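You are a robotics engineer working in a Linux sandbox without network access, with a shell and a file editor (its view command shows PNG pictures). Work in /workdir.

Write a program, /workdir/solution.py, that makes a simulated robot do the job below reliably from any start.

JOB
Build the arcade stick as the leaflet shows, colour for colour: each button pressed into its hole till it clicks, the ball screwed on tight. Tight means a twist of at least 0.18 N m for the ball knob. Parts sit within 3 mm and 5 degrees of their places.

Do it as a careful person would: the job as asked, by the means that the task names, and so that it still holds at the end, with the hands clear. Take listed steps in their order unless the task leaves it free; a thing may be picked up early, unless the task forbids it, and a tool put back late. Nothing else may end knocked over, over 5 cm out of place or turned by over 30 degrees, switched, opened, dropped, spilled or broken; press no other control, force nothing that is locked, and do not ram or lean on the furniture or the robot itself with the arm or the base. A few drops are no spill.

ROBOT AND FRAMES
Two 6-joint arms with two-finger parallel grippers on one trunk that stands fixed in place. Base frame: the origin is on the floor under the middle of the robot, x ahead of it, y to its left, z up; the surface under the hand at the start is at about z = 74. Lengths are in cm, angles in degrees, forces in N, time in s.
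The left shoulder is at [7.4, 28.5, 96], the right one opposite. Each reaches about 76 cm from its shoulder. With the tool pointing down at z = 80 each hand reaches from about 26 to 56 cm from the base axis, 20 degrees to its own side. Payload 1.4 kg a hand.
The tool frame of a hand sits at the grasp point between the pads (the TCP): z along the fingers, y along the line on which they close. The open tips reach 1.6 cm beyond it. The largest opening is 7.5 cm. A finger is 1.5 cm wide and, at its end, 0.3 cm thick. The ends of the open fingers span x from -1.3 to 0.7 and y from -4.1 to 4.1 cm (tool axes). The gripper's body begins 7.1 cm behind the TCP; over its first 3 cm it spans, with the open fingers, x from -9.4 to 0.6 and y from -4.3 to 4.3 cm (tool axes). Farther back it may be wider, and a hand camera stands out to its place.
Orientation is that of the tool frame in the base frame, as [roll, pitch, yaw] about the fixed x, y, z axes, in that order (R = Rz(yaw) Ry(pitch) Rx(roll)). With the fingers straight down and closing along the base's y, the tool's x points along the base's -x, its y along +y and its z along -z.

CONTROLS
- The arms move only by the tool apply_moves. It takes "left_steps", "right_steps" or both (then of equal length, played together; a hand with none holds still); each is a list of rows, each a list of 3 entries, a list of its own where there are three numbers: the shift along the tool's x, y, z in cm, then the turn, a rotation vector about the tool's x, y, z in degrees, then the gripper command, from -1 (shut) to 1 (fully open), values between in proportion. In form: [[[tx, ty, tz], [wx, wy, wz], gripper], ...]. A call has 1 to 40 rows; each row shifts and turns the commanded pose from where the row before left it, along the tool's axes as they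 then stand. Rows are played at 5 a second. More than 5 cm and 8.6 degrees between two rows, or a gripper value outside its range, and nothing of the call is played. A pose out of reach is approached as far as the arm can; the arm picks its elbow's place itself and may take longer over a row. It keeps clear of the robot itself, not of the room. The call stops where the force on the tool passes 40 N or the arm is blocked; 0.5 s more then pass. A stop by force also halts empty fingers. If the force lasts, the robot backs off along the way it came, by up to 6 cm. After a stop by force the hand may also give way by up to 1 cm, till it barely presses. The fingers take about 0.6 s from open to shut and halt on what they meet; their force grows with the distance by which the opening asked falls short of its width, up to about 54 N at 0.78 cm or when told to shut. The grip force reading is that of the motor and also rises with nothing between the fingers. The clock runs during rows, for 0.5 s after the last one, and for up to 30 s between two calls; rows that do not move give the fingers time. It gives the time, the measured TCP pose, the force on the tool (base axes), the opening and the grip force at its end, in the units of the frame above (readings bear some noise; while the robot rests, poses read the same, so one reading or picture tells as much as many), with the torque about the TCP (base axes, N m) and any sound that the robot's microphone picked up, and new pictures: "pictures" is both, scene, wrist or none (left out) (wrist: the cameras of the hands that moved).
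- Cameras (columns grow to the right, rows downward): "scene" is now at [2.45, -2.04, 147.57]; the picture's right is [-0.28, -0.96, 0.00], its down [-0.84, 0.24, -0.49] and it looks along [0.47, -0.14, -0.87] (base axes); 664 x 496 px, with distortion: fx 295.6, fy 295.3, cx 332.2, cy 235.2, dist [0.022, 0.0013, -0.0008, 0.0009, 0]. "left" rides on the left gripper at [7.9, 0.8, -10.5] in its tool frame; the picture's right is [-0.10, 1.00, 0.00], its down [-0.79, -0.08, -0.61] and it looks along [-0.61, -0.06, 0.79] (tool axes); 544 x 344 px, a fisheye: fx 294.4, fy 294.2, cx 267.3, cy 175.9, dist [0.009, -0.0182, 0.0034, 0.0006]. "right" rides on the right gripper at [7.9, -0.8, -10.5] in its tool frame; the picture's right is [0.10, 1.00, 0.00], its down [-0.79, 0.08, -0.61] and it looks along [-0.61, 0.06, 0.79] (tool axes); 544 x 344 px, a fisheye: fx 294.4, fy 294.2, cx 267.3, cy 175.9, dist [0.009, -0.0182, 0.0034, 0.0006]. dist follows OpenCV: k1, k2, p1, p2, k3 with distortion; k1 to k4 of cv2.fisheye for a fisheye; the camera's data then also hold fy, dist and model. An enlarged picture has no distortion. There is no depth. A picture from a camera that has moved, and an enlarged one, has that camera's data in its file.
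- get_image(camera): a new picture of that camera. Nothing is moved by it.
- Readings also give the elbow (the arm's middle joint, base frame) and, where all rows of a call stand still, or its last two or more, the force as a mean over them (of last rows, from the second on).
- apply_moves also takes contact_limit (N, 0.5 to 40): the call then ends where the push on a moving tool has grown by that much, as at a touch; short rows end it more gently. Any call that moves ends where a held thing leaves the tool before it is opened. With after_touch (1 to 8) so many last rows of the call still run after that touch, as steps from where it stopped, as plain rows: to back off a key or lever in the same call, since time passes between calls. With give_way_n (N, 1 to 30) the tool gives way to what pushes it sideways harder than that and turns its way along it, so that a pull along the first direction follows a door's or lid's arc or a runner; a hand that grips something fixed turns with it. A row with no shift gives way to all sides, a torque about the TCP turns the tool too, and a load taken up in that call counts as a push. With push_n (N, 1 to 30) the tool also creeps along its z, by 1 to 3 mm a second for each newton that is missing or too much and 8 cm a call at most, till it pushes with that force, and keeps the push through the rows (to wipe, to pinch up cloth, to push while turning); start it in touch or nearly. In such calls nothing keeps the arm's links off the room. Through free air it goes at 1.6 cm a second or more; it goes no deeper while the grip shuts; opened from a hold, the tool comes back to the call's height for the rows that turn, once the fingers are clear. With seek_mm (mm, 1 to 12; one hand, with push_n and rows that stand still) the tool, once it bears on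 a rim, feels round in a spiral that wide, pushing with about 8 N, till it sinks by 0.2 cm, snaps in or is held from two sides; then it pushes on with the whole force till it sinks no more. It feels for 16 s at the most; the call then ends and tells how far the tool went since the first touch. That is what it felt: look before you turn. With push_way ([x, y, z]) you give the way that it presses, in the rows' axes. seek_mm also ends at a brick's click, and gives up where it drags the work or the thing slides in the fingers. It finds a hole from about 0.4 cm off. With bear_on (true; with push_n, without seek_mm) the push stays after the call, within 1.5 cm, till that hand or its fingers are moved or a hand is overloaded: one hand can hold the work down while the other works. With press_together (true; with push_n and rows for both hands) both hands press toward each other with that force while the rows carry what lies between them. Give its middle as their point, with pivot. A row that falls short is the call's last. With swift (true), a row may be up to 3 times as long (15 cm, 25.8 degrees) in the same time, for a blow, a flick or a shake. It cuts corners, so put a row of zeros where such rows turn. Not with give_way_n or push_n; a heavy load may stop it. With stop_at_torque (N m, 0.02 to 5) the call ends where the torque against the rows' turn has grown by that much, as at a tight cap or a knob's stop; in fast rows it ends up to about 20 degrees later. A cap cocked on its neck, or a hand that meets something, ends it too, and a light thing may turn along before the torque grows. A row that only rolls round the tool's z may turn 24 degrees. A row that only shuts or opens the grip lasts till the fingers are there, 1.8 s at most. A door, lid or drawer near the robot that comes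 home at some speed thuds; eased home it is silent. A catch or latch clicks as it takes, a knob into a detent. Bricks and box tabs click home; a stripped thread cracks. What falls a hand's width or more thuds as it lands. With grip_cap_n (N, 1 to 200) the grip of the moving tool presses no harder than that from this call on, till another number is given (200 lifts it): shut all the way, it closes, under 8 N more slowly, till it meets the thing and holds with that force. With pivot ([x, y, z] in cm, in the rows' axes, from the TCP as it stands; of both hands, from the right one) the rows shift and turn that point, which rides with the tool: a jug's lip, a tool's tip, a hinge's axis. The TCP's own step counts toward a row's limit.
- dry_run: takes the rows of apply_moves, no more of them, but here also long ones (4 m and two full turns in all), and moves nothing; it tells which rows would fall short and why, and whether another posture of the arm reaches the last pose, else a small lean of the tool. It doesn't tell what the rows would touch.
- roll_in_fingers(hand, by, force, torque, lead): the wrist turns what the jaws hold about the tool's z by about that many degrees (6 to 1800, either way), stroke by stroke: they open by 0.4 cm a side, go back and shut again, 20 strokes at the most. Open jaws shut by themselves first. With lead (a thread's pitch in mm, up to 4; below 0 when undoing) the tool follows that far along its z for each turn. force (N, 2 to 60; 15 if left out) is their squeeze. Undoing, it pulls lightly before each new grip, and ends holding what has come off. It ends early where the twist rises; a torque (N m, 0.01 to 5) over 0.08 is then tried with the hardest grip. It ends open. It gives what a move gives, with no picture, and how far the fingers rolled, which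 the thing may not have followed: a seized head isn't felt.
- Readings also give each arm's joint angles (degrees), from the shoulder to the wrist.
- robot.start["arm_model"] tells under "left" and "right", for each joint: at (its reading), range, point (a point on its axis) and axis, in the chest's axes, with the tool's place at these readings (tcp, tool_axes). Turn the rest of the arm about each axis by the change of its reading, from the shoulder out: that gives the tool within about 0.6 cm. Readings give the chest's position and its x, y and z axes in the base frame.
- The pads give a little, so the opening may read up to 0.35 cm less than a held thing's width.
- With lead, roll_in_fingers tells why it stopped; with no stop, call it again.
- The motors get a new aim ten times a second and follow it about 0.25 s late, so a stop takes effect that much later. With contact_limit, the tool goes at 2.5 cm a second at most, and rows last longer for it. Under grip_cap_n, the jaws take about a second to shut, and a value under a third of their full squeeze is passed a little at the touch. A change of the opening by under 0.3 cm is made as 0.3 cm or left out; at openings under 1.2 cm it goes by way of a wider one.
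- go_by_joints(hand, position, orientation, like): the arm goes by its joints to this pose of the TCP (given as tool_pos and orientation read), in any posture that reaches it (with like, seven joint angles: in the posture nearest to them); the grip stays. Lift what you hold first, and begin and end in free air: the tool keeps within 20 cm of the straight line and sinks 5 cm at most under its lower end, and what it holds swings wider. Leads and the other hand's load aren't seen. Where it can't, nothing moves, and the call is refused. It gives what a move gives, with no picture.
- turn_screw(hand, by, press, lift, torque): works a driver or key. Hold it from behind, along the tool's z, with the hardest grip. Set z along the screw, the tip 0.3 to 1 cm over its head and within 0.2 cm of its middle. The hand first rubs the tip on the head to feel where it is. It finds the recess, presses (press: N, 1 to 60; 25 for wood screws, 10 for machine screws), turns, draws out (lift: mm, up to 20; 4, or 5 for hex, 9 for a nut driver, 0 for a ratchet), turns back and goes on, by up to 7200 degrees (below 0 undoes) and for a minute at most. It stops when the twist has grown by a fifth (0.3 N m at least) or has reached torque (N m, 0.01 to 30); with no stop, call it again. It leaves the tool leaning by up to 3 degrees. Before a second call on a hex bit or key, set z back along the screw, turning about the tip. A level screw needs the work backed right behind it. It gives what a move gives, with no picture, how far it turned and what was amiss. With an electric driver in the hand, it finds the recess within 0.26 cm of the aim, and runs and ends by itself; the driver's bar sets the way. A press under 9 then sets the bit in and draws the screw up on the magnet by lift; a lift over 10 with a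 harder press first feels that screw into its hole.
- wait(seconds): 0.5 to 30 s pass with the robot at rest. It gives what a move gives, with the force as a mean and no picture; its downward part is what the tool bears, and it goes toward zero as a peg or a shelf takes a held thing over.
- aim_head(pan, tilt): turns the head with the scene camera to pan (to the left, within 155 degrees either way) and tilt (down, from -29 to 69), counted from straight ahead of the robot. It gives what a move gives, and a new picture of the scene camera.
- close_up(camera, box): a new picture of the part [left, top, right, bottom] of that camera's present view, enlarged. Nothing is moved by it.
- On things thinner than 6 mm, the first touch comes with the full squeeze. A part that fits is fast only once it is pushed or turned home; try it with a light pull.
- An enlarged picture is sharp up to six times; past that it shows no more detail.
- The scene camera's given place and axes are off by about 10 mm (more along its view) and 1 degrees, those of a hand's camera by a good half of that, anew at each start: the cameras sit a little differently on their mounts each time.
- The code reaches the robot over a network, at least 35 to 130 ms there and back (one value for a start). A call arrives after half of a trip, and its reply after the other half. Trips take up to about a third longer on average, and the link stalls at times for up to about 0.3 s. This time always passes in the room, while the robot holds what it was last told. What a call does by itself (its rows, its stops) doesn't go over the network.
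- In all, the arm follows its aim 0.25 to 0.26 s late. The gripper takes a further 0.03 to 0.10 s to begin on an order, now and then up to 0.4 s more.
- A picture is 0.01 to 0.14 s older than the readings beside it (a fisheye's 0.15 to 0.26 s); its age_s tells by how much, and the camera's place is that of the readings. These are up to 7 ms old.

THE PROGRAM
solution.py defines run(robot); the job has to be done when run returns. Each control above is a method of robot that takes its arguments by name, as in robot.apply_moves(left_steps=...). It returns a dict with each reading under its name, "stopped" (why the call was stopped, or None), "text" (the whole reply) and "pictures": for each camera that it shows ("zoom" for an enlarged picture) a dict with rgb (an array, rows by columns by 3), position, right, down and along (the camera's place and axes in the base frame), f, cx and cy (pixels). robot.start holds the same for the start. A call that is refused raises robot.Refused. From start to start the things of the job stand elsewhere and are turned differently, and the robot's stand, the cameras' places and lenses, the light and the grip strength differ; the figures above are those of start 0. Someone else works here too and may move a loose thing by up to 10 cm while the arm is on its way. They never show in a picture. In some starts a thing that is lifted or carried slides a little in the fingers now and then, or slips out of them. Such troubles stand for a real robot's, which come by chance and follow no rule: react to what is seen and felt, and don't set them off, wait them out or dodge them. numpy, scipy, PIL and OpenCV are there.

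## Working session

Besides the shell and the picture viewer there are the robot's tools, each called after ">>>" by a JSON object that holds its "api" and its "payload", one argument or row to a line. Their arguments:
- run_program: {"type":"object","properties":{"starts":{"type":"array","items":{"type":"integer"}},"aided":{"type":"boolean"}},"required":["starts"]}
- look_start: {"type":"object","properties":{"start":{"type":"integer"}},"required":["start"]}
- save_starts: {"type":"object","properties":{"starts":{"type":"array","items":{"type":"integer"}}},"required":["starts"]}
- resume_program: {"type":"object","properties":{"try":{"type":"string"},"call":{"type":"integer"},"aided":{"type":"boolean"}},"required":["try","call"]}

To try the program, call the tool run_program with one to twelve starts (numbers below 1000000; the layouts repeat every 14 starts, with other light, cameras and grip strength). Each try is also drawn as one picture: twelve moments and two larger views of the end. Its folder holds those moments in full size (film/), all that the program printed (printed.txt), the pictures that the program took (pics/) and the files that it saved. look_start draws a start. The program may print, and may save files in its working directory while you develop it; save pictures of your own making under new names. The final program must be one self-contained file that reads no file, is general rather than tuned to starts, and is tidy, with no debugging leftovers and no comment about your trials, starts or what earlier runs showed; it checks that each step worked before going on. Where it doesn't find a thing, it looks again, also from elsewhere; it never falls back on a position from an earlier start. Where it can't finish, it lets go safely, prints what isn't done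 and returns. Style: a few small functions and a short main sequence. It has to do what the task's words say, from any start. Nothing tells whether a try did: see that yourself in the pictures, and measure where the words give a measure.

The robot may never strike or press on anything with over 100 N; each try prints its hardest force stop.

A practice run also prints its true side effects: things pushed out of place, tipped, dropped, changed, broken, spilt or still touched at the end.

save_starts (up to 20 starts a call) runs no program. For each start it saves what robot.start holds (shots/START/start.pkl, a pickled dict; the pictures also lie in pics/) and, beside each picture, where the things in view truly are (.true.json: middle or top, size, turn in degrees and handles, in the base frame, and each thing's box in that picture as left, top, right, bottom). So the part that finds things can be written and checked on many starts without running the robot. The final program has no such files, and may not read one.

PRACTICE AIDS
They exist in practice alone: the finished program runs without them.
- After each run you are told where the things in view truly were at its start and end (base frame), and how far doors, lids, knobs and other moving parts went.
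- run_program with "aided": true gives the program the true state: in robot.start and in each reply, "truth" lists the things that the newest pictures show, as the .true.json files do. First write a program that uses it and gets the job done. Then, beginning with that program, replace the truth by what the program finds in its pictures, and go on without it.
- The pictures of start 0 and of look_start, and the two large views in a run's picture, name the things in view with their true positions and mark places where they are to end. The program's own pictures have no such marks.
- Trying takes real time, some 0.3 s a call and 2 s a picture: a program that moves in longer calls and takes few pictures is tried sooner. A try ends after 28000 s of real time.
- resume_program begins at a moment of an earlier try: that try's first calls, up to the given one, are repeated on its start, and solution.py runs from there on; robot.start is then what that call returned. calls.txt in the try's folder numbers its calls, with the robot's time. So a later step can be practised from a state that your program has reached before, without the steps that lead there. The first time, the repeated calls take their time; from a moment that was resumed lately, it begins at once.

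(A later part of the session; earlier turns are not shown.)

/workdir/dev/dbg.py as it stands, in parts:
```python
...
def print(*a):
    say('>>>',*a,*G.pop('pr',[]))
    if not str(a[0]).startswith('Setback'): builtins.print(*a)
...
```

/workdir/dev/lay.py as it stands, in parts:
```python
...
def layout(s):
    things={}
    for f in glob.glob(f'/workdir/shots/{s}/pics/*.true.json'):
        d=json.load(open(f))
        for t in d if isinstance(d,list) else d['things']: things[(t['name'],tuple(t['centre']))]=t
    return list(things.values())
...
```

```bash
cd /workdir; python3 dev/rep.py 039 2>/dev/null | cut -c1-200 | head -90 || true; cat dev/rep.py; cat dev/sv.py; cat dev/ov2.py
```

```text
== 039_start84 end call 814 t 1326.6 wall 2566
   presses [15, 15, 15, 15, 15, 15, 15, 15] strokes 27 0.04 0.01 0.23 0.53f 0.52f
== 039_start85 end call 937 t 1506.8 wall 2830
   feel EXC 18 foot [-0.12  0.05 -0.4 ] | 1.7(0.3) 1.4(0.3) 1.1(0.3) 1.1(
   >>> Setback: the right arm was stopped (stopped in row 13 (right hand): the force on the tool passed its limit
   k37 find_part green button none 0.23 0.69 [-15.14 -19.25  -2.9 ] d [0.37 0.51 0.7 ] tilt 0.4
   >>> Setback: the green button is not where it was.
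   feel EXC 14 foot [ 0.01 -0.03 -0.38] | 1.8(1.2) 1.6(1.2) 1.2(0.5) 1.1(
   >>> Setback: the right arm was stopped (stopped in row 1 (right hand): the force on the tool passed its limit 
   presses [15, 15, 15, 15, 15, 15, 15, 15] strokes 28 0.07 0.03 0.26 0.67f 0.46f
== 039_start86 end call 934 t 1627.8 wall 3336
   k100 find_part white button none 0.16 1.00 [-20.91  24.23  -3.71] d [-0.22  0.61  0.79] tilt 1.0
   >>> Setback: the white button is not where it was.
   k126 find_part white button none 0.34 0.58 [-1.93 -6.64  0.28] d [-0.26 -0.79 -1.22] tilt 1.6
   >>> Setback: the white button is not where it was.
   k156 find_part white button none 0.39 0.60 [-1.3  -6.07  1.39] d [ 0.35 -0.26 -0.11] tilt 0.4
   >>> Setback: the white button is not where it was.
   k188 find_part white button none 0.38 0.71 [-1.83 -5.14  1.87] d [-0.22  0.64  0.37] tilt 1.7
   >>> Setback: the white button is not where it was.
   k207 inspect white button OK 0.59 0.98 [ 0.03 -7.81  0.45] d [ 0.36 -0.41 -1.05] tilt 0.7
   k212 find_part white button none 0.34 0.78 [-2.24 -6.62  1.4 ] d [-0.72 -0.6  -0.1 ] tilt 3.4
   >>> Setback: the white button is not where it was.
   k234 inspect white button OK 0.58 1.00 [-27.15  20.81  -4.46] d [-0.72 -1.52  0.04] tilt 0.6
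   >>> Setback: no loose orange washer is in sight.
   >>> Setback: no loose orange washer is in sight.
   >>> Setback: no loose orange washer is in sight.
   >>> Setback: no loose orange washer is in sight.
   >>> Setback: no loose orange washer is in sight.
   >>> Setback: no loose orange washer is in sight.
   >>> Setback: no loose orange washer is in sight.
   >>> Setback: no loose orange washer is in sight.
   >>> Setback: no loose orange washer is in sight.
   k384 inspect orange washer OK 1.00 0.00 [-4.23 11.69 -0.8 ] d [-0.97  0.25 -0.91] tilt 0.0
   k386 find_part orange washer none 0.48 0.00 [-6.16  9.8   2.6 ] d [0.35 1.13 1.69] tilt 0.3
   >>> Setback: the orange washer is not where it was.
   >>> Setback: no loose orange washer is in sight.
   k401 find_part orange washer none 0.21 0.00 [-5.92 10.45 -0.3 ] d [-0.31  1.28 -1.21] tilt 0.7
   >>> Setback: the orange washer is not where it was.
   >>> Setback: no loose orange washer is in sight.
   >>> Setback: no loose orange washer is in sight.
   >>> Given up, as the orange washer could not be fitted. Not done: washer, ball.
   presses [15, 15, 15, 15, 15, 18, 15, 15] strokes 0
== 039_start88 end call 2076 t 2836.6 wall 5421
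   k41 inspect white button OK 0.59 1.00 [-22.34  23.    -3.92] d [-0.84 -0.19  0.58] tilt 0.3
   k124 find_part blue ball none 0.26 0.83 [ -1.88 -24.77  -1.72] d [ 0.08 -0.72  1.72] tilt 0.0
   >>> Setback: the blue ball is not where it was.
   >>> Setback: the blue ball would not go in.
   feel inf 30 foot [ 1.16 -0.61  0.29] | 1.0(0.7) 0.7(0.7) 0.6(1.4) 0.6(
   >>> Setback: the blue ball would not go in.
   >>> Setback: the blue ball would not go in.
   >>> Setback: the blue ball would not go in.
   >>> Setback: the blue ball would not go in.
   >>> Setback: the left arm was stopped (stopped in row 2 (left hand): the force on the tool passed its limit at
   >>> Setback: the blue ball would not go in.
   >>> Setback: the blue ball would not go in.
   >>> Setback: the blue ball would not go in.
   >>> Given up, as the blue ball could not be fitted. Not done: ball.
   presses [15, 15, 15, 15, 15, 15, 15, 15] strokes 0
== 039_start89 end call 810 t 1369.0 wall 2553
   k39 inspect white button OK 0.58 1.00 [-13.25  22.24  -2.93] d [-1.   -0.55  0.67] tilt 0.4
   k72 inspect white button OK 0.57 1.00 [-13.16  22.28  -3.05] d [-0.91 -0.37  0.55] tilt 0.3
   feel -0.01 27 foot [ 0.03 -0.06  0.05] | 3.2(0.1) 3.1(0.3) 2.8(0.7) 2.
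   presses [15, 15, 15, 15, 15, 15, 15, 15] strokes 27 0.03 -0.05 0.15 0.39f 0.52f
== 039_start90 end call 849 t 1450.6 wall 2654
   k88 find_hold white button OK 0.89 0.94 [-0.8  -5.58  5.03] d [0.11 0.11 0.44] tilt 0.9
   presses [15, 15, 15, 15, 15, 15, 15, 15] strokes 29 0.13 0.30 0.45f 0.33f 0.48
== 039_start91 end call 878 t 1432.3 wall 2720
   feel EXC 12 foot [-0.03  0.05 -0.2 ] | 1.5(0.3) 1.3(0.8) 1.0(0.2) 0.7(
   >>> Setback: the right arm was stopped (stopped in row 1 (right hand): the force on the tool passed its limit 
   presses [15, 15, 15, 15, 15, 15, 15, 15] strokes 31 0.21f 0.19 0.31 0.50 0.73
== 039_start92 end call 959 t 1580.5 wall 2773
   feel 0.02 42 foot [ 0.04 -0.07  0.46] | 3.2(0.9) 3.2(1.5) 2.7(1.3) 2.6
   >>> Setback: the left arm was stopped (stopped in row 6 (left hand): the held thing left the tool; the command
   presses [15, 15, 15, 15, 15, 15, 15, 15] strokes 30 0.06 0.26 0.29f 0.63 0.77
== 039_start93 end call 984 t 3039.9 wall 5771
   k152 seated white button OK 0.45 1.00 [  1.99 -10.18  -0.29] d [-0.01 -0.03  0.21] tilt 3.0
   k203 inspect white button OK 0.50 0.96 [-1.5  -7.87  0.48] d [ 0.28 -0.43 -1.02] tilt 1.0
   k212 find_part white button none 0.31 0.67 [-4.44 -7.09  0.88] d [-1.27 -0.64 -0.62] tilt 1.3
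   >>> Setback: the white button is not where it was.
   k227 tumbled white button none 0.52 1.00 [-46.72  -0.49  -5.12] d [-1.   -0.04 -0.62] tilt 136.1
   k243 inspect white button OK 0.52 0.95 [-1.27 -8.17  0.51] d [ 0.41 -0.36 -0.99] tilt 1.1
   k250 find_part white button none 0.36 0.63 [-4.24 -7.62  0.61] d [-1.34 -0.85 -0.89] tilt 4.5
   >>> Setback: the white button is not where it was.
   k275 inspect white button OK 0.50 0.95 [-1.22 -7.96  0.53] d [ 0.42 -0.24 -0.97] tilt 1.0
   k284 find_part white button none 0.29 0.73 [-1.87 -5.4   1.61] d [0.95 1.2  0.11] tilt 1.0
   >>> Setback: the white button is not where it was.
   k289 tumbled white button none 0.52 0.56 [-30.7   16.5   -3.88] d [-1.24 -0.42  0.62] tilt 3.3
   k315 inspect white button OK 0.53 0.95 [-1.26 -7.96  0.56] d [ 0.54 -0.27 -0.94] tilt 1.0
   k322 find_part white button none 0.36 0.80 [-2.55 -7.08  1.34] d [ 0.26 -0.43 -0.16] tilt 0.7
   >>> Setback: the white button is not where it was.
import sys,re,glob,numpy as np
for s in sorted(glob.glob('/workdir/runs/'+sys.argv[1]+'_start*')):
    L=open(s+'/dbg.txt').read().split('\n');print('==',s[14:],L[-2][:60])
    tq=[]
    for l in L:
        m=re.search(r'k\d+ (\w+) (\w+) (\w+) (OK|none) ([\d.]+) ([\d.]+) .* d \[(.*?)\] tilt ([\d.]+)',l)
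        if m:
            d=np.array(m[7].split(),float);sh,ti=float(m[5]),float(m[6])
            if m[1]=='find_hold' and (abs(d).max()>.38 or float(m[8])>5) or m[1] in('find_hold','find_part') and (sh<.62 or ti<(.8 if m[2]=='white' else .45)) or m[1]=='inspect' and m[4]=='OK' and (sh<.6 or ti<.6) or m[1]=='seated' and m[4]=='OK' and sh<.47 or m[1]=='tumbled' and sh>.5: print('  ',l.split('(')[0].strip()[:120])
        m=re.match(r'\s+feel (\S+) (\d+)',l)
        if m and (m[1] in('EXC','inf') or int(m[2])>26): print('  ',l.strip()[:70])
        if '>>>' in l and 'built' not in l: print('  ',l[:110])
        m=re.match(r'\s+stroke (-?\d\.\d+) \d+ (\d+)',l)
        if m: tq.append(m[1]+('f' if m[2]=='36' else ''))
    print('   presses',[max([int(x) for x in re.findall(r'(\d+):-?\d+\[',l)]) for l in L if l.startswith('  press')],'strokes',len(tq),*tq[-5:])
"""survey test set: first survey picture of each run (all parts at their start places)"""
from core import *
import core,glob,json,pickle,re,sys
from lay import layout
np.set_printoptions(precision=1,suppress=True,linewidth=200)
def load():
    out=[];seen=set()
    for run in sorted(glob.glob('/workdir/runs/0[2-9]*_start*')):
        s=int(re.search(r'start(\d+)',run)[1]);cks=sorted(glob.glob(run+'/ck*.pkl'),key=lambda f:int(re.search(r'ck(\d+)',f)[1]))
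        if not cks or s in seen: continue
        d=pickle.load(open(cks[0],'rb'))
        if d['n']>90: continue
        for j in sorted(glob.glob(run+'/pics/*_zoom.json')):
            c=json.load(open(j))
            if c['position'][2]>140 and 500<c['f']<640:
                c['rgb']=cv2.imread(j[:-4]+'png')[...,::-1].copy();v=View(c);v.T=d['to_case']@v.T;seen.add(s);out.append((s,v,d['to_case']));break
    return out
class Eye:
    def __init__(s,v): s.v=v
    def look(s,*a): return s.v
def truth(s):
    L=layout(s%14);c=[t for t in L if 'case' in t['name']][0];tc=inv(pose(np.r_[c['centre'][:2],80],turn(UP*(c['yaw']+90))))
    return [(t['name'].split()[-1],apply(tc,t['centre'])) for t in L if t['name'].split()[-1] in('button','sleeve','washer','knob')]
KIND={'washer':('orange',),'knob':('blue',),'sleeve':('blue',),'button':BUTTON_COLOURS}
if __name__=='__main__':
    D=load();print(len(D));nf=0
    for s,v,_ in D:
        B=survey(Eye(v),*map(float,sys.argv[1:]));T=truth(s)
        miss=[(n,p.round()) for n,p in T if not any(c in KIND[n] and np.linalg.norm((b-p)[:2])<1.8 for c,b in B)]
        false=[f'{c[0]}({b[0]:.0f},{b[1]:.0f})' for c,b in B if not any(np.linalg.norm((b-p)[:2])<2.2 for n,p in T)];nf+=len(false)
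        if miss or any(f[0]!="w" for f in false): print(s,'miss',miss,'false',*false)
    print('false',nf)
import sys,pickle,cv2,numpy as np
from reg import *
from mont import mont
ims=[]
for f in sys.argv[4:]:
    d=pickle.load(open(glob.glob('/workdir/runs/'+f+'*')[0],'rb'));v=mkview(d);im=np.ascontiguousarray(d['rgb'][:,:,::-1])
    if 'P' in d:
        _,uv,_=trace(v,globals()[d['shape'].upper()],d['P'])
        for p in uv[::2]: cv2.circle(im,tuple(np.int32(p*16)),12,(255,0,255),-1,cv2.LINE_AA,4)
    if im.shape[0]==544: im=np.ascontiguousarray(im[::-1,::-1])
    cv2.putText(im,f,(3,20),0,0.6,(0,255,255),2);ims.append(im)
mont(ims,sys.argv[1],int(sys.argv[2]),float(sys.argv[3]))
```

```bash
cd /workdir; awk '/== blue ball/{f=1} f' runs/039_start88/dbg.txt | cut -c1-420 | head -70
```

```text
== blue ball [0.  7.8 0. ] call 638 t 885.9 wall 1809
    k0 find_case marks 508 cam z 70.9 [-0.   -0.    0.   -0.01 -0.   -0.01]
    k122 seated blue ball none 0.22 0.09 [-0.01  7.8   4.85] d [-0.01 -0.    0.68] tilt 0.1 
    survey r(-2,-2) r(0,1) y(-3,-9) y(1,-2) g(-3,2) g(2,-6) w(-48,-34) w(-2,-6) w(1,-10) b(-2,-24) o(-3,-9) o(-1,7) o(1,1)
    k123 inspect blue ball OK 0.82 0.99 [ -1.86 -24.1   -3.57] d [ 0.15 -0.29 -0.14] tilt 0.0 
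  plan right lean 48 from [ -1.96 -24.04  -5.1 ] to None
    k124 find_part blue ball none 0.26 0.83 [ -1.88 -24.77  -1.72] d [ 0.08 -0.72  1.72] tilt 0.0 
>>> Setback: the blue ball is not where it was.
    k0 find_case marks 507 cam z 70.9 [-0. -0. -0.  0.  0. -0.]
    k125 seated blue ball none 0.20 0.07 [-0.    7.83  4.58] d [-0.    0.03  0.42] tilt 0.1 
    survey r(-2,-2) r(0,1) y(-3,-9) y(1,-2) g(-3,2) g(2,-6) w(-48,-34) w(-2,-6) w(1,-10) b(8,-24) o(-3,-9) o(-1,7) o(1,1)
    k126 inspect blue ball OK 0.81 0.99 [  8.24 -24.11  -3.69] d [ 0.29 -0.29 -0.26] tilt 0.0 
  plan right lean 48 from [  8.02 -24.    -5.1 ] to None
    k127 find_part blue ball OK 1.00 0.99 [  8.04 -24.34  -3.18] d [ 0.02 -0.34  0.25] tilt 0.0 
    k128 find_part blue ball OK 0.94 0.90 [  7.97 -23.92  -3.47] d [-0.04  0.08 -0.04] tilt 0.5 
    picked tool [  7.63 -24.1   -3.03] dq [-0.32  0.83  0.01  0.15  0.12  0.07] F [-3.2, 0.5, 1.6] w 3.36 20.6
    k129 find_panel marks 69 cam z 9.2 
      offset [-0.07 -0.09 -0.11] [-0.1   0.34  0.08]
    k130 find_hold blue ball OK 0.99 0.93 [0.15 7.71 7.98] d [-0.06 -0.03  0.  ] tilt 0.1 
    k131 find_panel marks 109 cam z 7.4 
      offset [-0.05 -0.13 -0.11] [-0.28  0.33 -0.06]
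    k132 find_hold blue ball OK 0.95 0.90 [0.03 7.77 6.13] d [ 0.01  0.01 -0.01] tilt 0.3 
    feel 0.48 19 foot [0.28 0.25 0.63] | 1.0(1.1) 0.6(1.2) 0.6(1.1) 0.6(2.2) 0.6(3.2) 0.6(4.2) 0.5(4.0,0.5:0) 0.5(3.7,1:0) 0.5(2.9,1.5:0) 0.5(2.7,2:-0) 0.5(2.1,2.5:1) 0.5w(2.8,2.5:-0) 0.5w(3.6,2.5:1) 0.5w(4.0,2.5:2) 0.5w(3.4,2.5:2) 0.5w(2.2,2.5:0) 0.5w(0.7,2.5:2) 0.5w(1.0,2.5:2)
    k133 find_panel marks 70 cam z 9.0 
      offset [-0.01 -0.16 -0.09] [-0.15  0.33  0.1 ]
    k134 find_hold blue ball OK 1.00 0.92 [-0.02  7.99  7.79] d [ 0. -0.  0.] tilt 0.5 
    k135 find_panel marks 111 cam z 7.3 
      offset [-0.07 -0.15 -0.08] [-0.18  0.26  0.01]
    k136 find_hold blue ball OK 0.94 0.90 [-0.03  7.89  6.07] d [-0.  0. -0.] tilt 0.3 
    feel 0.51 18 foot [ 0.01 -0.03  0.57] | 1.1(1.1) 0.6(1.7) 0.6(0.6) 0.6(1.5) 0.6(2.9) 0.6(3.9,0.5:1) 0.6(4.2,1:2) 0.5(4.0,1.5:1) 0.5(3.3,2:-1) 0.5(2.2,2.5:2) 0.5w(0.8,2.5:0) 0.5w(1.0,2.5:1) 0.5w(1.1,2.5:1) 0.5w(1.7,2.5:1) 0.5w(1.5,2.5:1) 0.5w(1.7,2.5:1) 0.5w(1.6,2.5:2)
    k137 find_panel marks 69 cam z 9.1 
      offset [-0.02 -0.15 -0.11] [-0.2   0.37  0.07]
    k138 find_hold blue ball OK 1.00 0.91 [-0.05  7.97  7.9 ] d [ 0.   -0.    0.01] tilt 0.7 
    k139 find_panel marks 112 cam z 7.5 
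      offset [-0.09 -0.15 -0.08] [-0.24  0.22 -0.01]
    k140 find_hold blue ball OK 0.94 0.89 [-0.16  7.79  6.17] d [-0.02 -0.01  0.  ] tilt 0.6 
    feel 0.52 19 foot [0.24 0.02 0.61] | 1.0(1.6) 0.9(0.6) 0.8(0.3) 0.7(1.4) 0.6(1.9) 0.6(3.5) 0.6(4.6,0.5:2) 0.5(4.3,1:2) 0.6(4.0,1.5:2) 0.6(3.1,2:0) 0.5(2.3,2.5:2) 0.5w(0.2,2.5:1) 0.5w(0.4,2.5:-0) 0.5w(2.6,2.5:2) 0.5w(2.8,2.5:3) 0.5w(3.0,2.5:4) 0.5w(1.9,2.5:3) 0.5w(1.2,2.5:2)
    k141 find_panel marks 92 cam z 8.6 
      offset [-0.09 -0.11 -0.11] [-0.19  0.32  0.13]
    k142 find_hold blue ball OK 0.95 0.92 [-0.08  7.94  7.24] d [-0. -0.  0.] tilt 0.2 
    k143 find_panel marks 111 cam z 7.3 
      offset [-0.07 -0.13 -0.1 ] [-0.19  0.28  0.  ]
    k144 find_hold blue ball OK 0.93 0.90 [0.05 7.81 6.07] d [ 0.01  0.01 -0.  ] tilt 0.3 
    feel 0.46 19 foot [0.07 0.08 0.58] | 1.1(0.6) 1.0(0.7) 0.7(0.7) 0.6(1.2) 0.6(1.8) 0.6(2.7) 0.6(4.1,0.5:2) 0.5(4.0,1:0) 0.5(3.7,1.5:0) 0.5(3.4,2:2) 0.5(2.6,2.5:1) 0.5w(1.2,2.5:0) 0.5w(1.6,2.5:1) 0.5w(3.6,2.5:2) 0.5w(3.1,2.5:2) 0.5w(2.7,2.5:3) 0.5w(0.9,2.5:3) 0.5w(0.4,2.5:2)
    feel 1.47 10 foot [ 0.35 -0.08  1.5 ] | 2.0(1.7) 1.6(2.3) 1.5(1.7) 1.5(0.9) 1.5(2.2) 1.6(3.6) 1.5(2.3,0.5:0) 1.5(2.1,1:0) 1.5(2.4,1.5:2)
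>>> Setback: the blue ball would not go in.
    k0 find_case marks 505 cam z 70.9 [-0.01 -0.01 -0.   -0.   -0.01 -0.  ]
    k145 seated blue ball none 0.21 0.09 [0.   7.79 4.82] d [ 0.   -0.01  0.66] tilt 0.1 
    survey r(-2,-2) r(0,1) y(-3,-9) y(1,-2) g(-3,2) g(2,-6) w(-48,-34) w(-2,-6) w(1,-10) b(8,-24) o(-3,-9) o(-1,7) o(1,1)
    k146 inspect blue ball OK 0.83 0.99 [  8.59 -24.13  -3.69] d [ 0.19 -0.32 -0.26] tilt 0.0 
  plan right lean 48 from [  8.37 -24.02  -5.1 ] to (array([-13.3,   6. ,  -5.1]), array([0., 0., 1.]))
    k147 find_part blue ball OK 0.98 1.00 [  8.39 -24.33  -3.18] d [ 0.02 -0.3   0.25] tilt 0.0 
    k148 find_part blue ball OK 0.92 0.90 [  8.33 -24.02  -3.45] d [-0.04  0.   -0.02] tilt 0.5 
    picked tool [  7.84 -24.05  -3.26] dq [ 0.07  0.79 -0.08 -0.36  0.17  0.28] F [-6.1, 0.5, 0.4] w 3.34 21.6
    feel 1.52 11 foot [0.27 0.17 1.59] | 2.6(0.6) 2.3(0.5) 2.0(1.2) 1.6(2.5) 1.6(1.1) 1.5(2.2) 1.5(3.4) 1.5(3.0,0.5:2) 1.5(3.1,1:-1) 1.5(2.6,1.5:-0)
    k0 find_case marks 505 cam z 70.9 [-0. -0.  0.  0.  0.  0.]
    k149 seated blue ball none 0.21 0.09 [0.   7.79 4.83] d [ 0.   -0.01  0.66] tilt 0.1 
    survey r(-2,-2) r(0,1) y(-3,-9) y(1,-2) g(-3,2) g(2,-6) w(-48,-34) w(-2,-6) w(1,-10) b(-13,6) o(-3,-9) o(-1,7) o(1,1)
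    k150 inspect blue ball OK 0.84 0.98 [-13.11   5.67  -3.14] d [-0.26 -0.24  0.29] tilt 0.0 
  plan left lean 40 from [-12.95   5.66  -5.1 ] to None
    k151 find_part blue ball OK 0.89 1.00 [-13.22   5.75  -3.25] d [-0.27  0.09  0.18] tilt 0.0 
    k152 find_part blue ball OK 0.92 0.94 [-12.99   5.69  -3.42] d [-0.04  0.03  0.01] tilt 0.2 
    picked tool [-13.3    5.92  -3.2 ] dq [-0.33  0.85 -0.24 -0.07  0.14 -0.12] F [-2.2, 2.2, 1.6] w 3.32 22.2
    k153 find_panel marks 307 cam z 11.5 
      offset [ 0.05  0.   -0.03] [-0.21  0.03 -0.02]
    k154 find_hold blue ball OK 0.96 0.94 [0.19 7.82 8.03] d [ 0.18 -0.1   0.17] tilt 0.5 
    k155 find_panel marks 303 cam z 9.6 
      offset [ 0.05 -0.   -0.04] [-0.16  0.06 -0.  ]
    k156 find_hold blue ball OK 0.95 0.90 [-0.    7.94  5.99] d [-0.  0. -0.] tilt 0.1 
    feel inf 30 foot [ 1.16 -0.61  0.29] | 1.0(0.7) 0.7(0.7) 0.6(1.4) 0.6(3.2) 0.5(7.0) 0.5(7.0) 0.5(6.6,0.5:-0) 0.5(4.9,1:1) 0.5(3.9,1.5:-1) 0.5(3.1,2:0) 0.5(1.3,2.5:1) 0.5w(3.6,2.5:1) 0.4w(7.5,2.5:3) 0.4(7.4,2:1) 0.4(7.6,2.5:2) 0.4w(6.7,2.5:4) 0.4w(5.9,2.5:5) 0.4w(4.6,2.5:4) 0.4w(7.7,2.5:3) 0.3w(10.7,2.5:2) 0.3(10.8,2:1) 0.2(10.7,2.5:2) 0.2w(10.9,2.5:0) 0.3w(10.7,2.5:0) 0.2w(10.6,2.5:1) 0.2w(10.5,2.5:1) 0.3w(10.4,2
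```

```bash
cd /workdir/dev; R=039_start88; python3 ov2.py /tmp/a.png 4 0.8 $R/k124 $R/k127 $R/k128 $R/k129 $R/k130 $R/k131 $R/k132 $R/k136 $R/k153 $R/k154 $R/k155 $R/k156; ls ../runs/$R | grep -v pkl; awk '/== blue ball/{f=1} f' ../runs/039_start88/dbg.txt | grep -E "feel|plan|>>>|picked" | cut -c1-170 | tail -50
```

```text
calls.txt
dbg.txt
film
film.png
pics
printed.txt
solution.py
    feel 0.94 14 foot [ 0.09 -0.03  0.98] | 2.5(1.1) 2.2(1.1) 1.9(1.0) 1.6(1.0) 1.4(1.0) 1.1(1.3) 1.0(1.1) 0.9(1.1) 0.9(0.9) 0.9(0.5) 1.0(0.3,0.5:4) 0.9(0.3,1:4) 0.9(0.3,
  plan left lean 40 from [-13.01  11.95  -5.1 ] to None
    picked tool [-13.33  12.16  -3.05] dq [-0.41  0.76 -0.02 -0.2   0.28 -0.34] F [-1.8, 1.7, 1.6] w 3.32 23.0
    feel 0.53 19 foot [0.16 0.07 0.56] | 1.1(1.0) 0.8(0.7) 0.6(0.6) 0.6(1.9) 0.6(5.0) 0.6(5.1) 0.5(5.1,0.5:1) 0.5(5.0,1:0) 0.5(4.9,1.5:1) 0.5(4.7,2:2) 0.5(3.9,2.5:-0) 0.5
    feel 0.49 22 foot [ 0.27 -0.11  0.62] | 0.9(1.1) 0.9(1.2) 1.0(0.5) 1.0(0.8,0.5:2) 0.8(0.6,1:2) 0.8(0.5,0.5:1) 0.8(0.8,1:2) 0.6(1.5,1.5:3) 0.5(0.7,1:3) 0.6(1.4,0.5:0) 
    feel 0.51 25 foot [ 0.04 -0.14  0.56] | 1.1(1.4) 1.2(0.7) 1.2(0.7) 1.1(1.1,0.5:-0) 1.1(1.0) 1.0(0.6,0.5:1) 1.0(1.0) 0.5(0.5,0.5:-1) 0.6(0.2) 0.6(0.2) 0.6(0.3,0.5:1) 0
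    feel 0.54 20 foot [ 0.34 -0.09  0.63] | 1.0(1.3) 0.7(0.4) 0.6(1.3) 0.6(3.4) 0.6(5.9) 0.6(5.9,0.5:2) 0.6(5.7,1:3) 0.5(5.3,1.5:2) 0.6(5.3,1:1) 0.6(3.1,1.5:2) 0.6(2.9,2:
    feel 1.41 11 foot [ 0.54 -0.42  1.53] | 2.1(2.0) 1.8(0.9) 1.6(1.9) 1.6(2.6) 1.6(4.7) 1.5(3.3) 1.5(3.4) 1.4(3.1,0.5:-0) 1.4(3.0,1:0) 1.4(2.9,1.5:-1)
>>> Setback: the blue ball would not go in.
  plan left lean 40 from [-12.58  11.62  -5.1 ] to None
    picked tool [-12.89  11.87  -3.13] dq [-0.25  0.19  0.29 -0.02  0.19 -0.03] F [-1.1, 1.9, 0.4] w 3.32 21.4
    feel 0.52 19 foot [0.02 0.01 0.56] | 1.4(0.2) 1.1(0.3) 0.8(0.7) 0.6(0.2) 0.5(1.5) 0.6(1.6) 0.6(2.8,0.5:4) 0.5(2.7,1:3) 0.5(2.6,1.5:2) 0.5(2.0,2:3) 0.5(1.5,2.5:3) 0.5w
    feel 0.51 18 foot [0.05 0.04 0.58] | 1.2(2.5) 1.0(1.9) 0.6(1.0) 0.6(3.2) 0.6(3.6) 0.6(3.4,0.5:2) 0.6(3.2,1:2) 0.6(2.4,1.5:2) 0.6(0.7,2:2) 0.5(0.6,2.5:2) 0.5w(0.4,2.5:
    feel 0.51 23 foot [ 0.01 -0.28  0.57] | 1.0(1.3) 1.0(0.8) 1.1(0.7) 1.1(0.7) 0.9(0.5,0.5:-0) 0.9(1.0) 0.6(0.5,0.5:0) 0.6(0.8) 0.6(1.9,0.5:2) 0.6(1.9,1:2) 0.5(1.8,1.5:1
    feel 0.51 19 foot [ 0.12 -0.04  0.65] | 1.2(0.2) 1.3(1.5) 0.8(1.1) 0.7(0.8) 0.6(1.0) 0.6(2.2) 0.6(4.3,0.5:3) 0.5(4.3,1:3) 0.5(4.2,1.5:2) 0.5(4.0,2:4) 0.5(3.8,2.5:3) 0
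    feel 1.5 10 foot [ 0.48 -0.34  1.54] | 2.1(2.3) 1.9(1.7) 1.7(0.8) 1.5(1.4) 1.5(3.1) 1.5(4.5) 1.5(4.7,0.5:-1) 1.5(4.9,1:-2) 1.5(4.7,1.5:-2)
>>> Setback: the blue ball would not go in.
  plan left lean 56 from [-12.12  11.34  -5.1 ] to (array([-6.3, 10. ,  0. ]), array([0., 0., 1.]))
>>> Setback: the left arm was stopped (stopped in row 2 (left hand): the force on the tool passed its limit at 40 N (the readings are from after the stop); the commanded 
  plan right lean 44 from [-12.12  11.33  -5.1 ] to (array([-13.3,   6. ,  -5.1]), array([0., 0., 1.]))
    picked tool [-12.53  11.07  -3.12] dq [-0.35  0.37  0.34 -0.54  0.45  0.15] F [-1.9, -2.0, 1.4] w 3.3 21.6
    feel 1.36 12 foot [0.24 0.13 1.42] | 2.5(0.9) 2.2(0.9) 2.0(0.9) 1.7(0.9) 1.4(0.9) 1.4(0.8) 1.4(1.2) 1.4(1.8) 1.4(1.7,0.5:4) 1.4(1.7,1:4) 1.4(1.7,1.5:3)
  plan left lean 40 from [-13.05   6.14  -5.1 ] to None
    picked tool [-13.33   6.37  -2.93] dq [-0.1   1.   -0.58 -0.02  0.11 -0.18] F [-2.1, 2.1, 1.8] w 3.36 21.1
    feel 0.48 23 foot [ 0.34 -0.13  0.61] | 1.0(0.8) 0.6(0.8) 0.6(1.1) 0.6(1.6) 0.6(3.9) 0.6(4.5) 0.5(4.8,0.5:1) 0.5(4.6,1:1) 0.5(4.3,1.5:2) 0.5(4.1,2:1) 0.5(2.7,2.5:2) 0
    feel 0.51 19 foot [ 0.32 -0.07  0.54] | 1.3(0.5) 1.1(0.5) 0.9(0.6) 0.6(1.0) 0.6(3.5) 0.6(5.5) 0.6(5.5,0.5:2) 0.6(5.1,1:2) 0.6(5.1,1.5:2) 0.5(4.4,2:2) 0.5(2.3,2.5:3) 0
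    feel 0.49 21 foot [ 0.04 -0.21  0.59] | 0.9(0.6) 0.9(0.2) 0.6(0.5) 0.6(2.1) 0.6(5.0) 0.6(5.0) 0.6(4.6,0.5:1) 0.6(4.5,1:2) 0.6(3.9,1.5:2) 0.6(1.9,2:1) 0.5(1.0,2.5:1) 0
    feel 0.5 19 foot [ 0.25 -0.01  0.57] | 1.0(0.5) 0.8(0.2) 0.6(0.7) 0.6(2.9) 0.6(5.0) 0.6(5.2) 0.6(5.1,0.5:2) 0.6(4.7,1:2) 0.5(4.3,1.5:1) 0.5(2.6,2:1) 0.5(2.0,2.5:-0) 0
    feel 1.41 12 foot [ 0.16 -0.17  1.49] | 2.4(0.4) 2.2(0.1) 2.1(0.1) 1.7(1.1) 1.5(1.0) 1.5(0.9) 1.5(0.8) 1.4(1.2) 1.4(1.4,0.5:3) 1.4(1.4,1:2) 1.4(1.5,1.5:5)
>>> Setback: the blue ball would not go in.
  plan left lean 40 from [-12.93   6.04  -5.1 ] to None
    picked tool [-13.13   6.26  -3.  ] dq [-0.06  0.79 -0.39  0.28 -0.23  0.07] F [0.0, -0.1, -0.6] w 3.36 22.6
    feel 0.5 19 foot [ 0.11 -0.    0.55] | 1.2(1.1) 0.7(1.1) 0.6(0.8) 0.6(0.7) 0.6(2.7) 0.6(5.9) 0.6(5.8,0.5:3) 0.6(5.7,1:2) 0.6(5.6,1.5:2) 0.5(5.3,2:2) 0.5(3.6,2.5:3) 0.
    feel 0.51 18 foot [0.02 0.09 0.58] | 0.9(0.8) 0.7(0.4) 0.6(0.9) 0.5(3.0) 0.6(5.0) 0.5(4.7,0.5:2) 0.5(4.6,1:2) 0.5(4.2,1.5:2) 0.5(3.9,2:3) 0.5(2.5,2.5:2) 0.5w(0.6,2.5:
    feel 0.5 22 foot [0.01 0.01 0.63] | 1.2(0.6) 0.8(1.2) 0.6(0.4) 0.6(1.1) 0.6(3.8) 0.5(4.2,0.5:3) 0.6(4.3) 0.6(4.5,0.5:3) 0.6(4.2,1:2) 0.5(1.8,1.5:2) 0.6(1.0,2:2) 0.5(0
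    feel 0.51 22 foot [ 0.25 -0.1   0.62] | 1.1(0.3) 0.8(0.5) 0.7(0.5) 0.6(1.4) 0.6(4.3) 0.6(4.5) 0.6(4.4,0.5:2) 0.6(4.3,1:1) 0.6(4.1,1.5:2) 0.6(3.4,2:2) 0.6(1.4,2.5:1) 0
    feel 1.45 11 foot [ 0.17 -0.12  1.49] | 2.3(0.5) 2.1(0.3) 1.9(0.2) 1.7(0.1) 1.5(0.4) 1.5(0.5) 1.5(0.6) 1.4(0.8,0.5:4) 1.4(0.9,1:3) 1.4(1.2,1.5:3)
>>> Setback: the blue ball would not go in.
  plan left lean 16 from [-12.86   6.02  -5.1 ] to (array([-26.,   0.,  -6.]), array([0., 0., 1.]))
    picked tool [-13.06   6.21  -3.47] dq [ 1.    4.77  1.31 -6.08 -0.05  0.76] F [-7.2, 0.7, 15.3] w 3.3 21.3
    feel 1.12 12 foot [ 0.22 -0.49  1.17] | 2.3(1.2) 1.9(2.2) 1.5(3.4) 1.2(0.8) 1.2(1.5) 1.2(3.5) 1.2(4.7) 1.1(4.6) 1.1(4.7,0.5:4) 1.2(4.7,1:4) 1.1(4.4,1.5:5)
  plan left lean 40 from [-25.76  -0.61  -6.  ] to None
    picked tool [-25.95  -0.2   -3.97] dq [-0.05  0.46  0.36 -0.47  0.16  0.19] F [1.4, 0.4, 0.8] w 3.28 21.4
    feel 0.51 18 foot [ 0.24 -0.11  0.63] | 1.0(1.2) 0.9(1.2) 0.6(1.1) 0.6(1.7) 0.6(3.1) 0.6(4.6,0.5:2) 0.5(4.4,1:2) 0.5(4.4,1.5:3) 0.5(4.3,2:3) 0.5(3.7,2.5:3) 0.5w(1.0,2
    feel 0.52 19 foot [ 0.25 -0.17  0.56] | 1.2(0.2) 1.2(1.5) 0.7(0.3) 0.7(0.2) 0.6(1.1) 0.6(1.6) 0.6(4.4,0.5:1) 0.6(4.2,1:2) 0.5(4.0,1.5:2) 0.6(3.6,2:2) 0.5(1.5,2.5:1) 0
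    feel 0.53 19 foot [-0.08  0.11  0.61] | 1.3(0.9) 1.0(1.1) 0.8(0.4) 0.7(0.7) 0.5(1.2) 0.6(2.5) 0.6(4.2,0.5:2) 0.5(4.2,1:3) 0.5(3.9,1.5:2) 0.5(3.6,2:2) 0.5(3.4,2.5:3) 0
    feel 0.54 23 foot [-0.08 -0.18  0.57] | 1.3(0.8) 1.1(0.8) 1.0(0.8) 1.0(0.6) 0.8(0.6,0.5:1) 0.9(0.8) 0.8(0.7,0.5:2) 0.7(1.4) 0.6(2.2,0.5:3) 0.6(2.9) 0.6(2.6,0.5:2) 0.6
    feel 1.45 11 foot [ 0.42 -0.41  1.47] | 2.3(0.5) 2.1(0.6) 1.6(1.7) 1.5(1.0) 1.5(2.7) 1.5(4.1) 1.5(4.3) 1.4(4.7,0.5:2) 1.5(4.6,1:1) 1.5(4.3,1.5:1)
>>> Setback: the blue ball would not go in.
>>> Given up, as the blue ball could not be fitted. Not done: ball.
```

View /tmp/a.png

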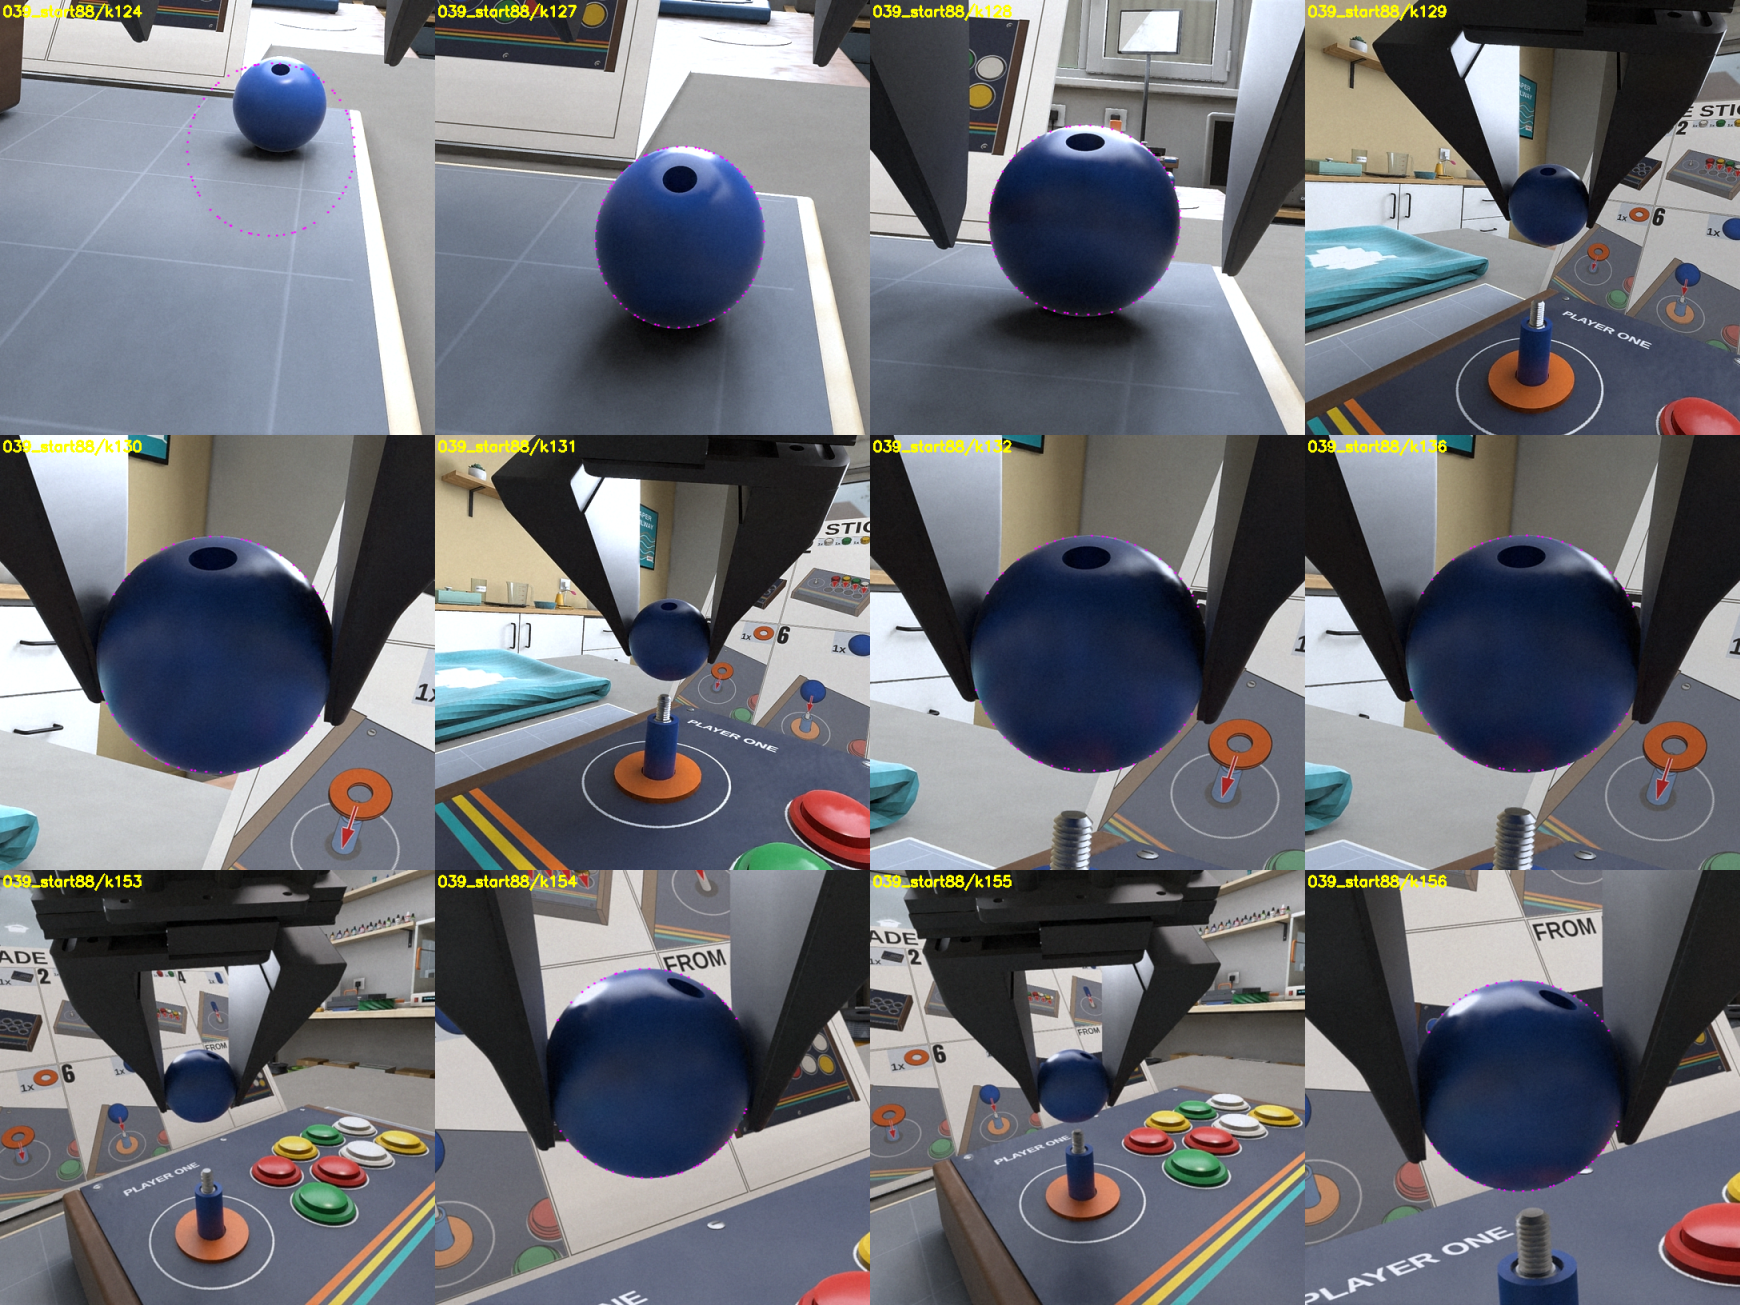

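```bash
cd /workdir/dev; for r in ../runs/037_start74 ../runs/039_start8{4,5,8,9} ../runs/039_start9{0,1}; do echo $r $(grep -E "(inspect|find_part|find_hold) blue ball" $r/dbg.txt | head -4 | awk '{print $1}' | tr '\n' ' '); done; cat lay.py; python3 - <<'E'
from lay import layout
for k in range(14):
    print(k,[ (t['centre'],t.get('tilt'),t.get('yaw')) for t in layout(k) if 'knob' in t['name']])
E
tail -30 ../runs/039_start88/printed.txt | cut -c1-250
```

```text
../runs/037_start74 k133 k134 k135 k137
../runs/039_start84 k118 k119 k120 k122
../runs/039_start85 k138 k139 k140 k142
../runs/039_start88 k123 k124 k126 k127
../runs/039_start89 k114 k115 k116 k118
../runs/039_start90 k126 k127 k128 k130
../runs/039_start91 k126 k127 k128 k130
import json,glob,numpy as np
def layout(s):
    things={}
    for f in glob.glob(f'/workdir/shots/{s}/pics/*.true.json'):
        d=json.load(open(f))
        for t in d if isinstance(d,list) else d['things']: things[(t['name'],tuple(t['centre']))]=t
    return list(things.values())
if __name__=='__main__':
  for s in range(14):
    L=layout(s);c=[t for t in L if 'case' in t['name']][0]
    print(s,'case',c['centre'][:2],c['yaw'],len(L))
    print('   ',' '.join(f"{t['name'].split()[-1][:3]}({t['centre'][0]:.0f},{t['centre'][1]:.0f}{',z%.1f'%t['foot_top_z'][0] if t['foot_top_z'][0]>74.1 else ''}{',LY%d'%t['yaw'] if t['tilt']>10 else ''})" for t in sorted(L,key=lambda t:-t['centre'][1]) if t['name'].split()[-1] in('button','sleeve','washer','knob')))
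0 [([35.6, -27.7, 75.7], 0, -142.0)]
1 [([41.0, -39.5, 75.7], 0, 51.0)]
2 [([35.9, -18.2, 75.7], 0, -122.0)]
3 [([49.5, -27.0, 76.6], 0, 176.0)]
4 [([56.0, -31.0, 76.6], 0, -121.0)]
5 [([51.1, -27.0, 76.6], 0, 116.0)]
6 [([56.4, -26.8, 76.6], 0, 156.0)]
7 [([50.4, -31.6, 76.6], 0, 120.0)]
8 [([56.5, -17.5, 76.6], 0, 174.0)]
9 [([65.6, -10.2, 76.6], 0, 26.0)]
10 [([41.9, -36.5, 75.7], 0, -118.0)]
11 [([56.4, -28.7, 76.6], 0, 39.0)]
12 [([39.9, -30.9, 75.7], 0, -91.0)]
13 [([58.2, -28.5, 76.6], 0, -114.0)]
Given up, as the blue ball could not be fitted. Not done: ball.
```

```bash
cd /workdir/dev; python3 ov2.py /tmp/a.png 4 0.8 037_start74/k133 037_start74/k134 037_start74/k135 037_start74/k137 039_start88/k123 039_start88/k126 039_start84/k119 039_start85/k139 039_start89/k115 039_start89/k118 039_start90/k127 039_start91/k127; head -c 1500 ../shots/4/pics/000_scene.true.json; grep -n "moved\|someone\|Someone" -r ../runs/039_start88/calls.txt | head
```

```text
{"time_s": 0.0, "things": [{"name": "arcade stick case", "centre": [58.0, -7.0, 79.2], "size": [27.0, 18.2, 8.6], "yaw": -90.0, "tilt": 0, "foot_top_z": [74.9, 83.5], "box": [304, 219, 398, 282]}, {"name": "shaft sleeve", "centre": [39.9, 18.6, 74.7], "size": [1.4, 1.3, 2.6], "yaw": 90.0, "tilt": 90, "foot_top_z": [73.8, 75.5], "box": [252, 309, 260, 321]}, {"name": "dust washer", "centre": [51.2, 17.0, 75.8], "size": [3.8, 3.6, 0.2], "yaw": -90.0, "tilt": 0, "foot_top_z": [75.7, 75.9], "box": [259, 268, 273, 281]}, {"name": "arcade button", "centre": [32.2, -18.6, 75.4], "size": [3.3, 3.3, 2.8], "yaw": 30.0, "tilt": 0, "foot_top_z": [74.0, 76.8], "box": [402, 332, 417, 349]}, {"name": "arcade button", "centre": [45.4, 18.0, 76.3], "size": [3.3, 3.3, 2.8], "yaw": -14.0, "tilt": 0, "foot_top_z": [74.9, 77.7], "box":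 [252, 285, 266, 300]}, {"name": "arcade button", "centre": [32.4, -5.4, 75.4], "size": [3.3, 3.3, 2.8], "yaw": -102.0, "tilt": 0, "foot_top_z": [74.0, 76.8], "box": [346, 333, 361, 348]}, {"name": "arcade button", "centre": [35.1, -11.7, 75.4], "size": [3.3, 3.3, 2.8], "yaw": 171.0, "tilt": 0, "foot_top_z": [74.0, 76.8], "box": [371, 322, 386, 337]}, {"name": "arcade button", "centre": [37.5, -27.8, 75.4], "size": [3.3, 3.3, 2.8], "yaw": -28.0, "tilt": 0, "foot_top_z": [74.0, 76.8], "box": [442, 311, 451, 321]}, {"name": "arcade button", "centre": [36.5, 4.0, 75.4], "size": [3.3, 3.3, 2.8], "yaw": 122.0, "tilt": 0, "foot_top_z": [74.0, 76.8], "box": [306, 318, 321,
```

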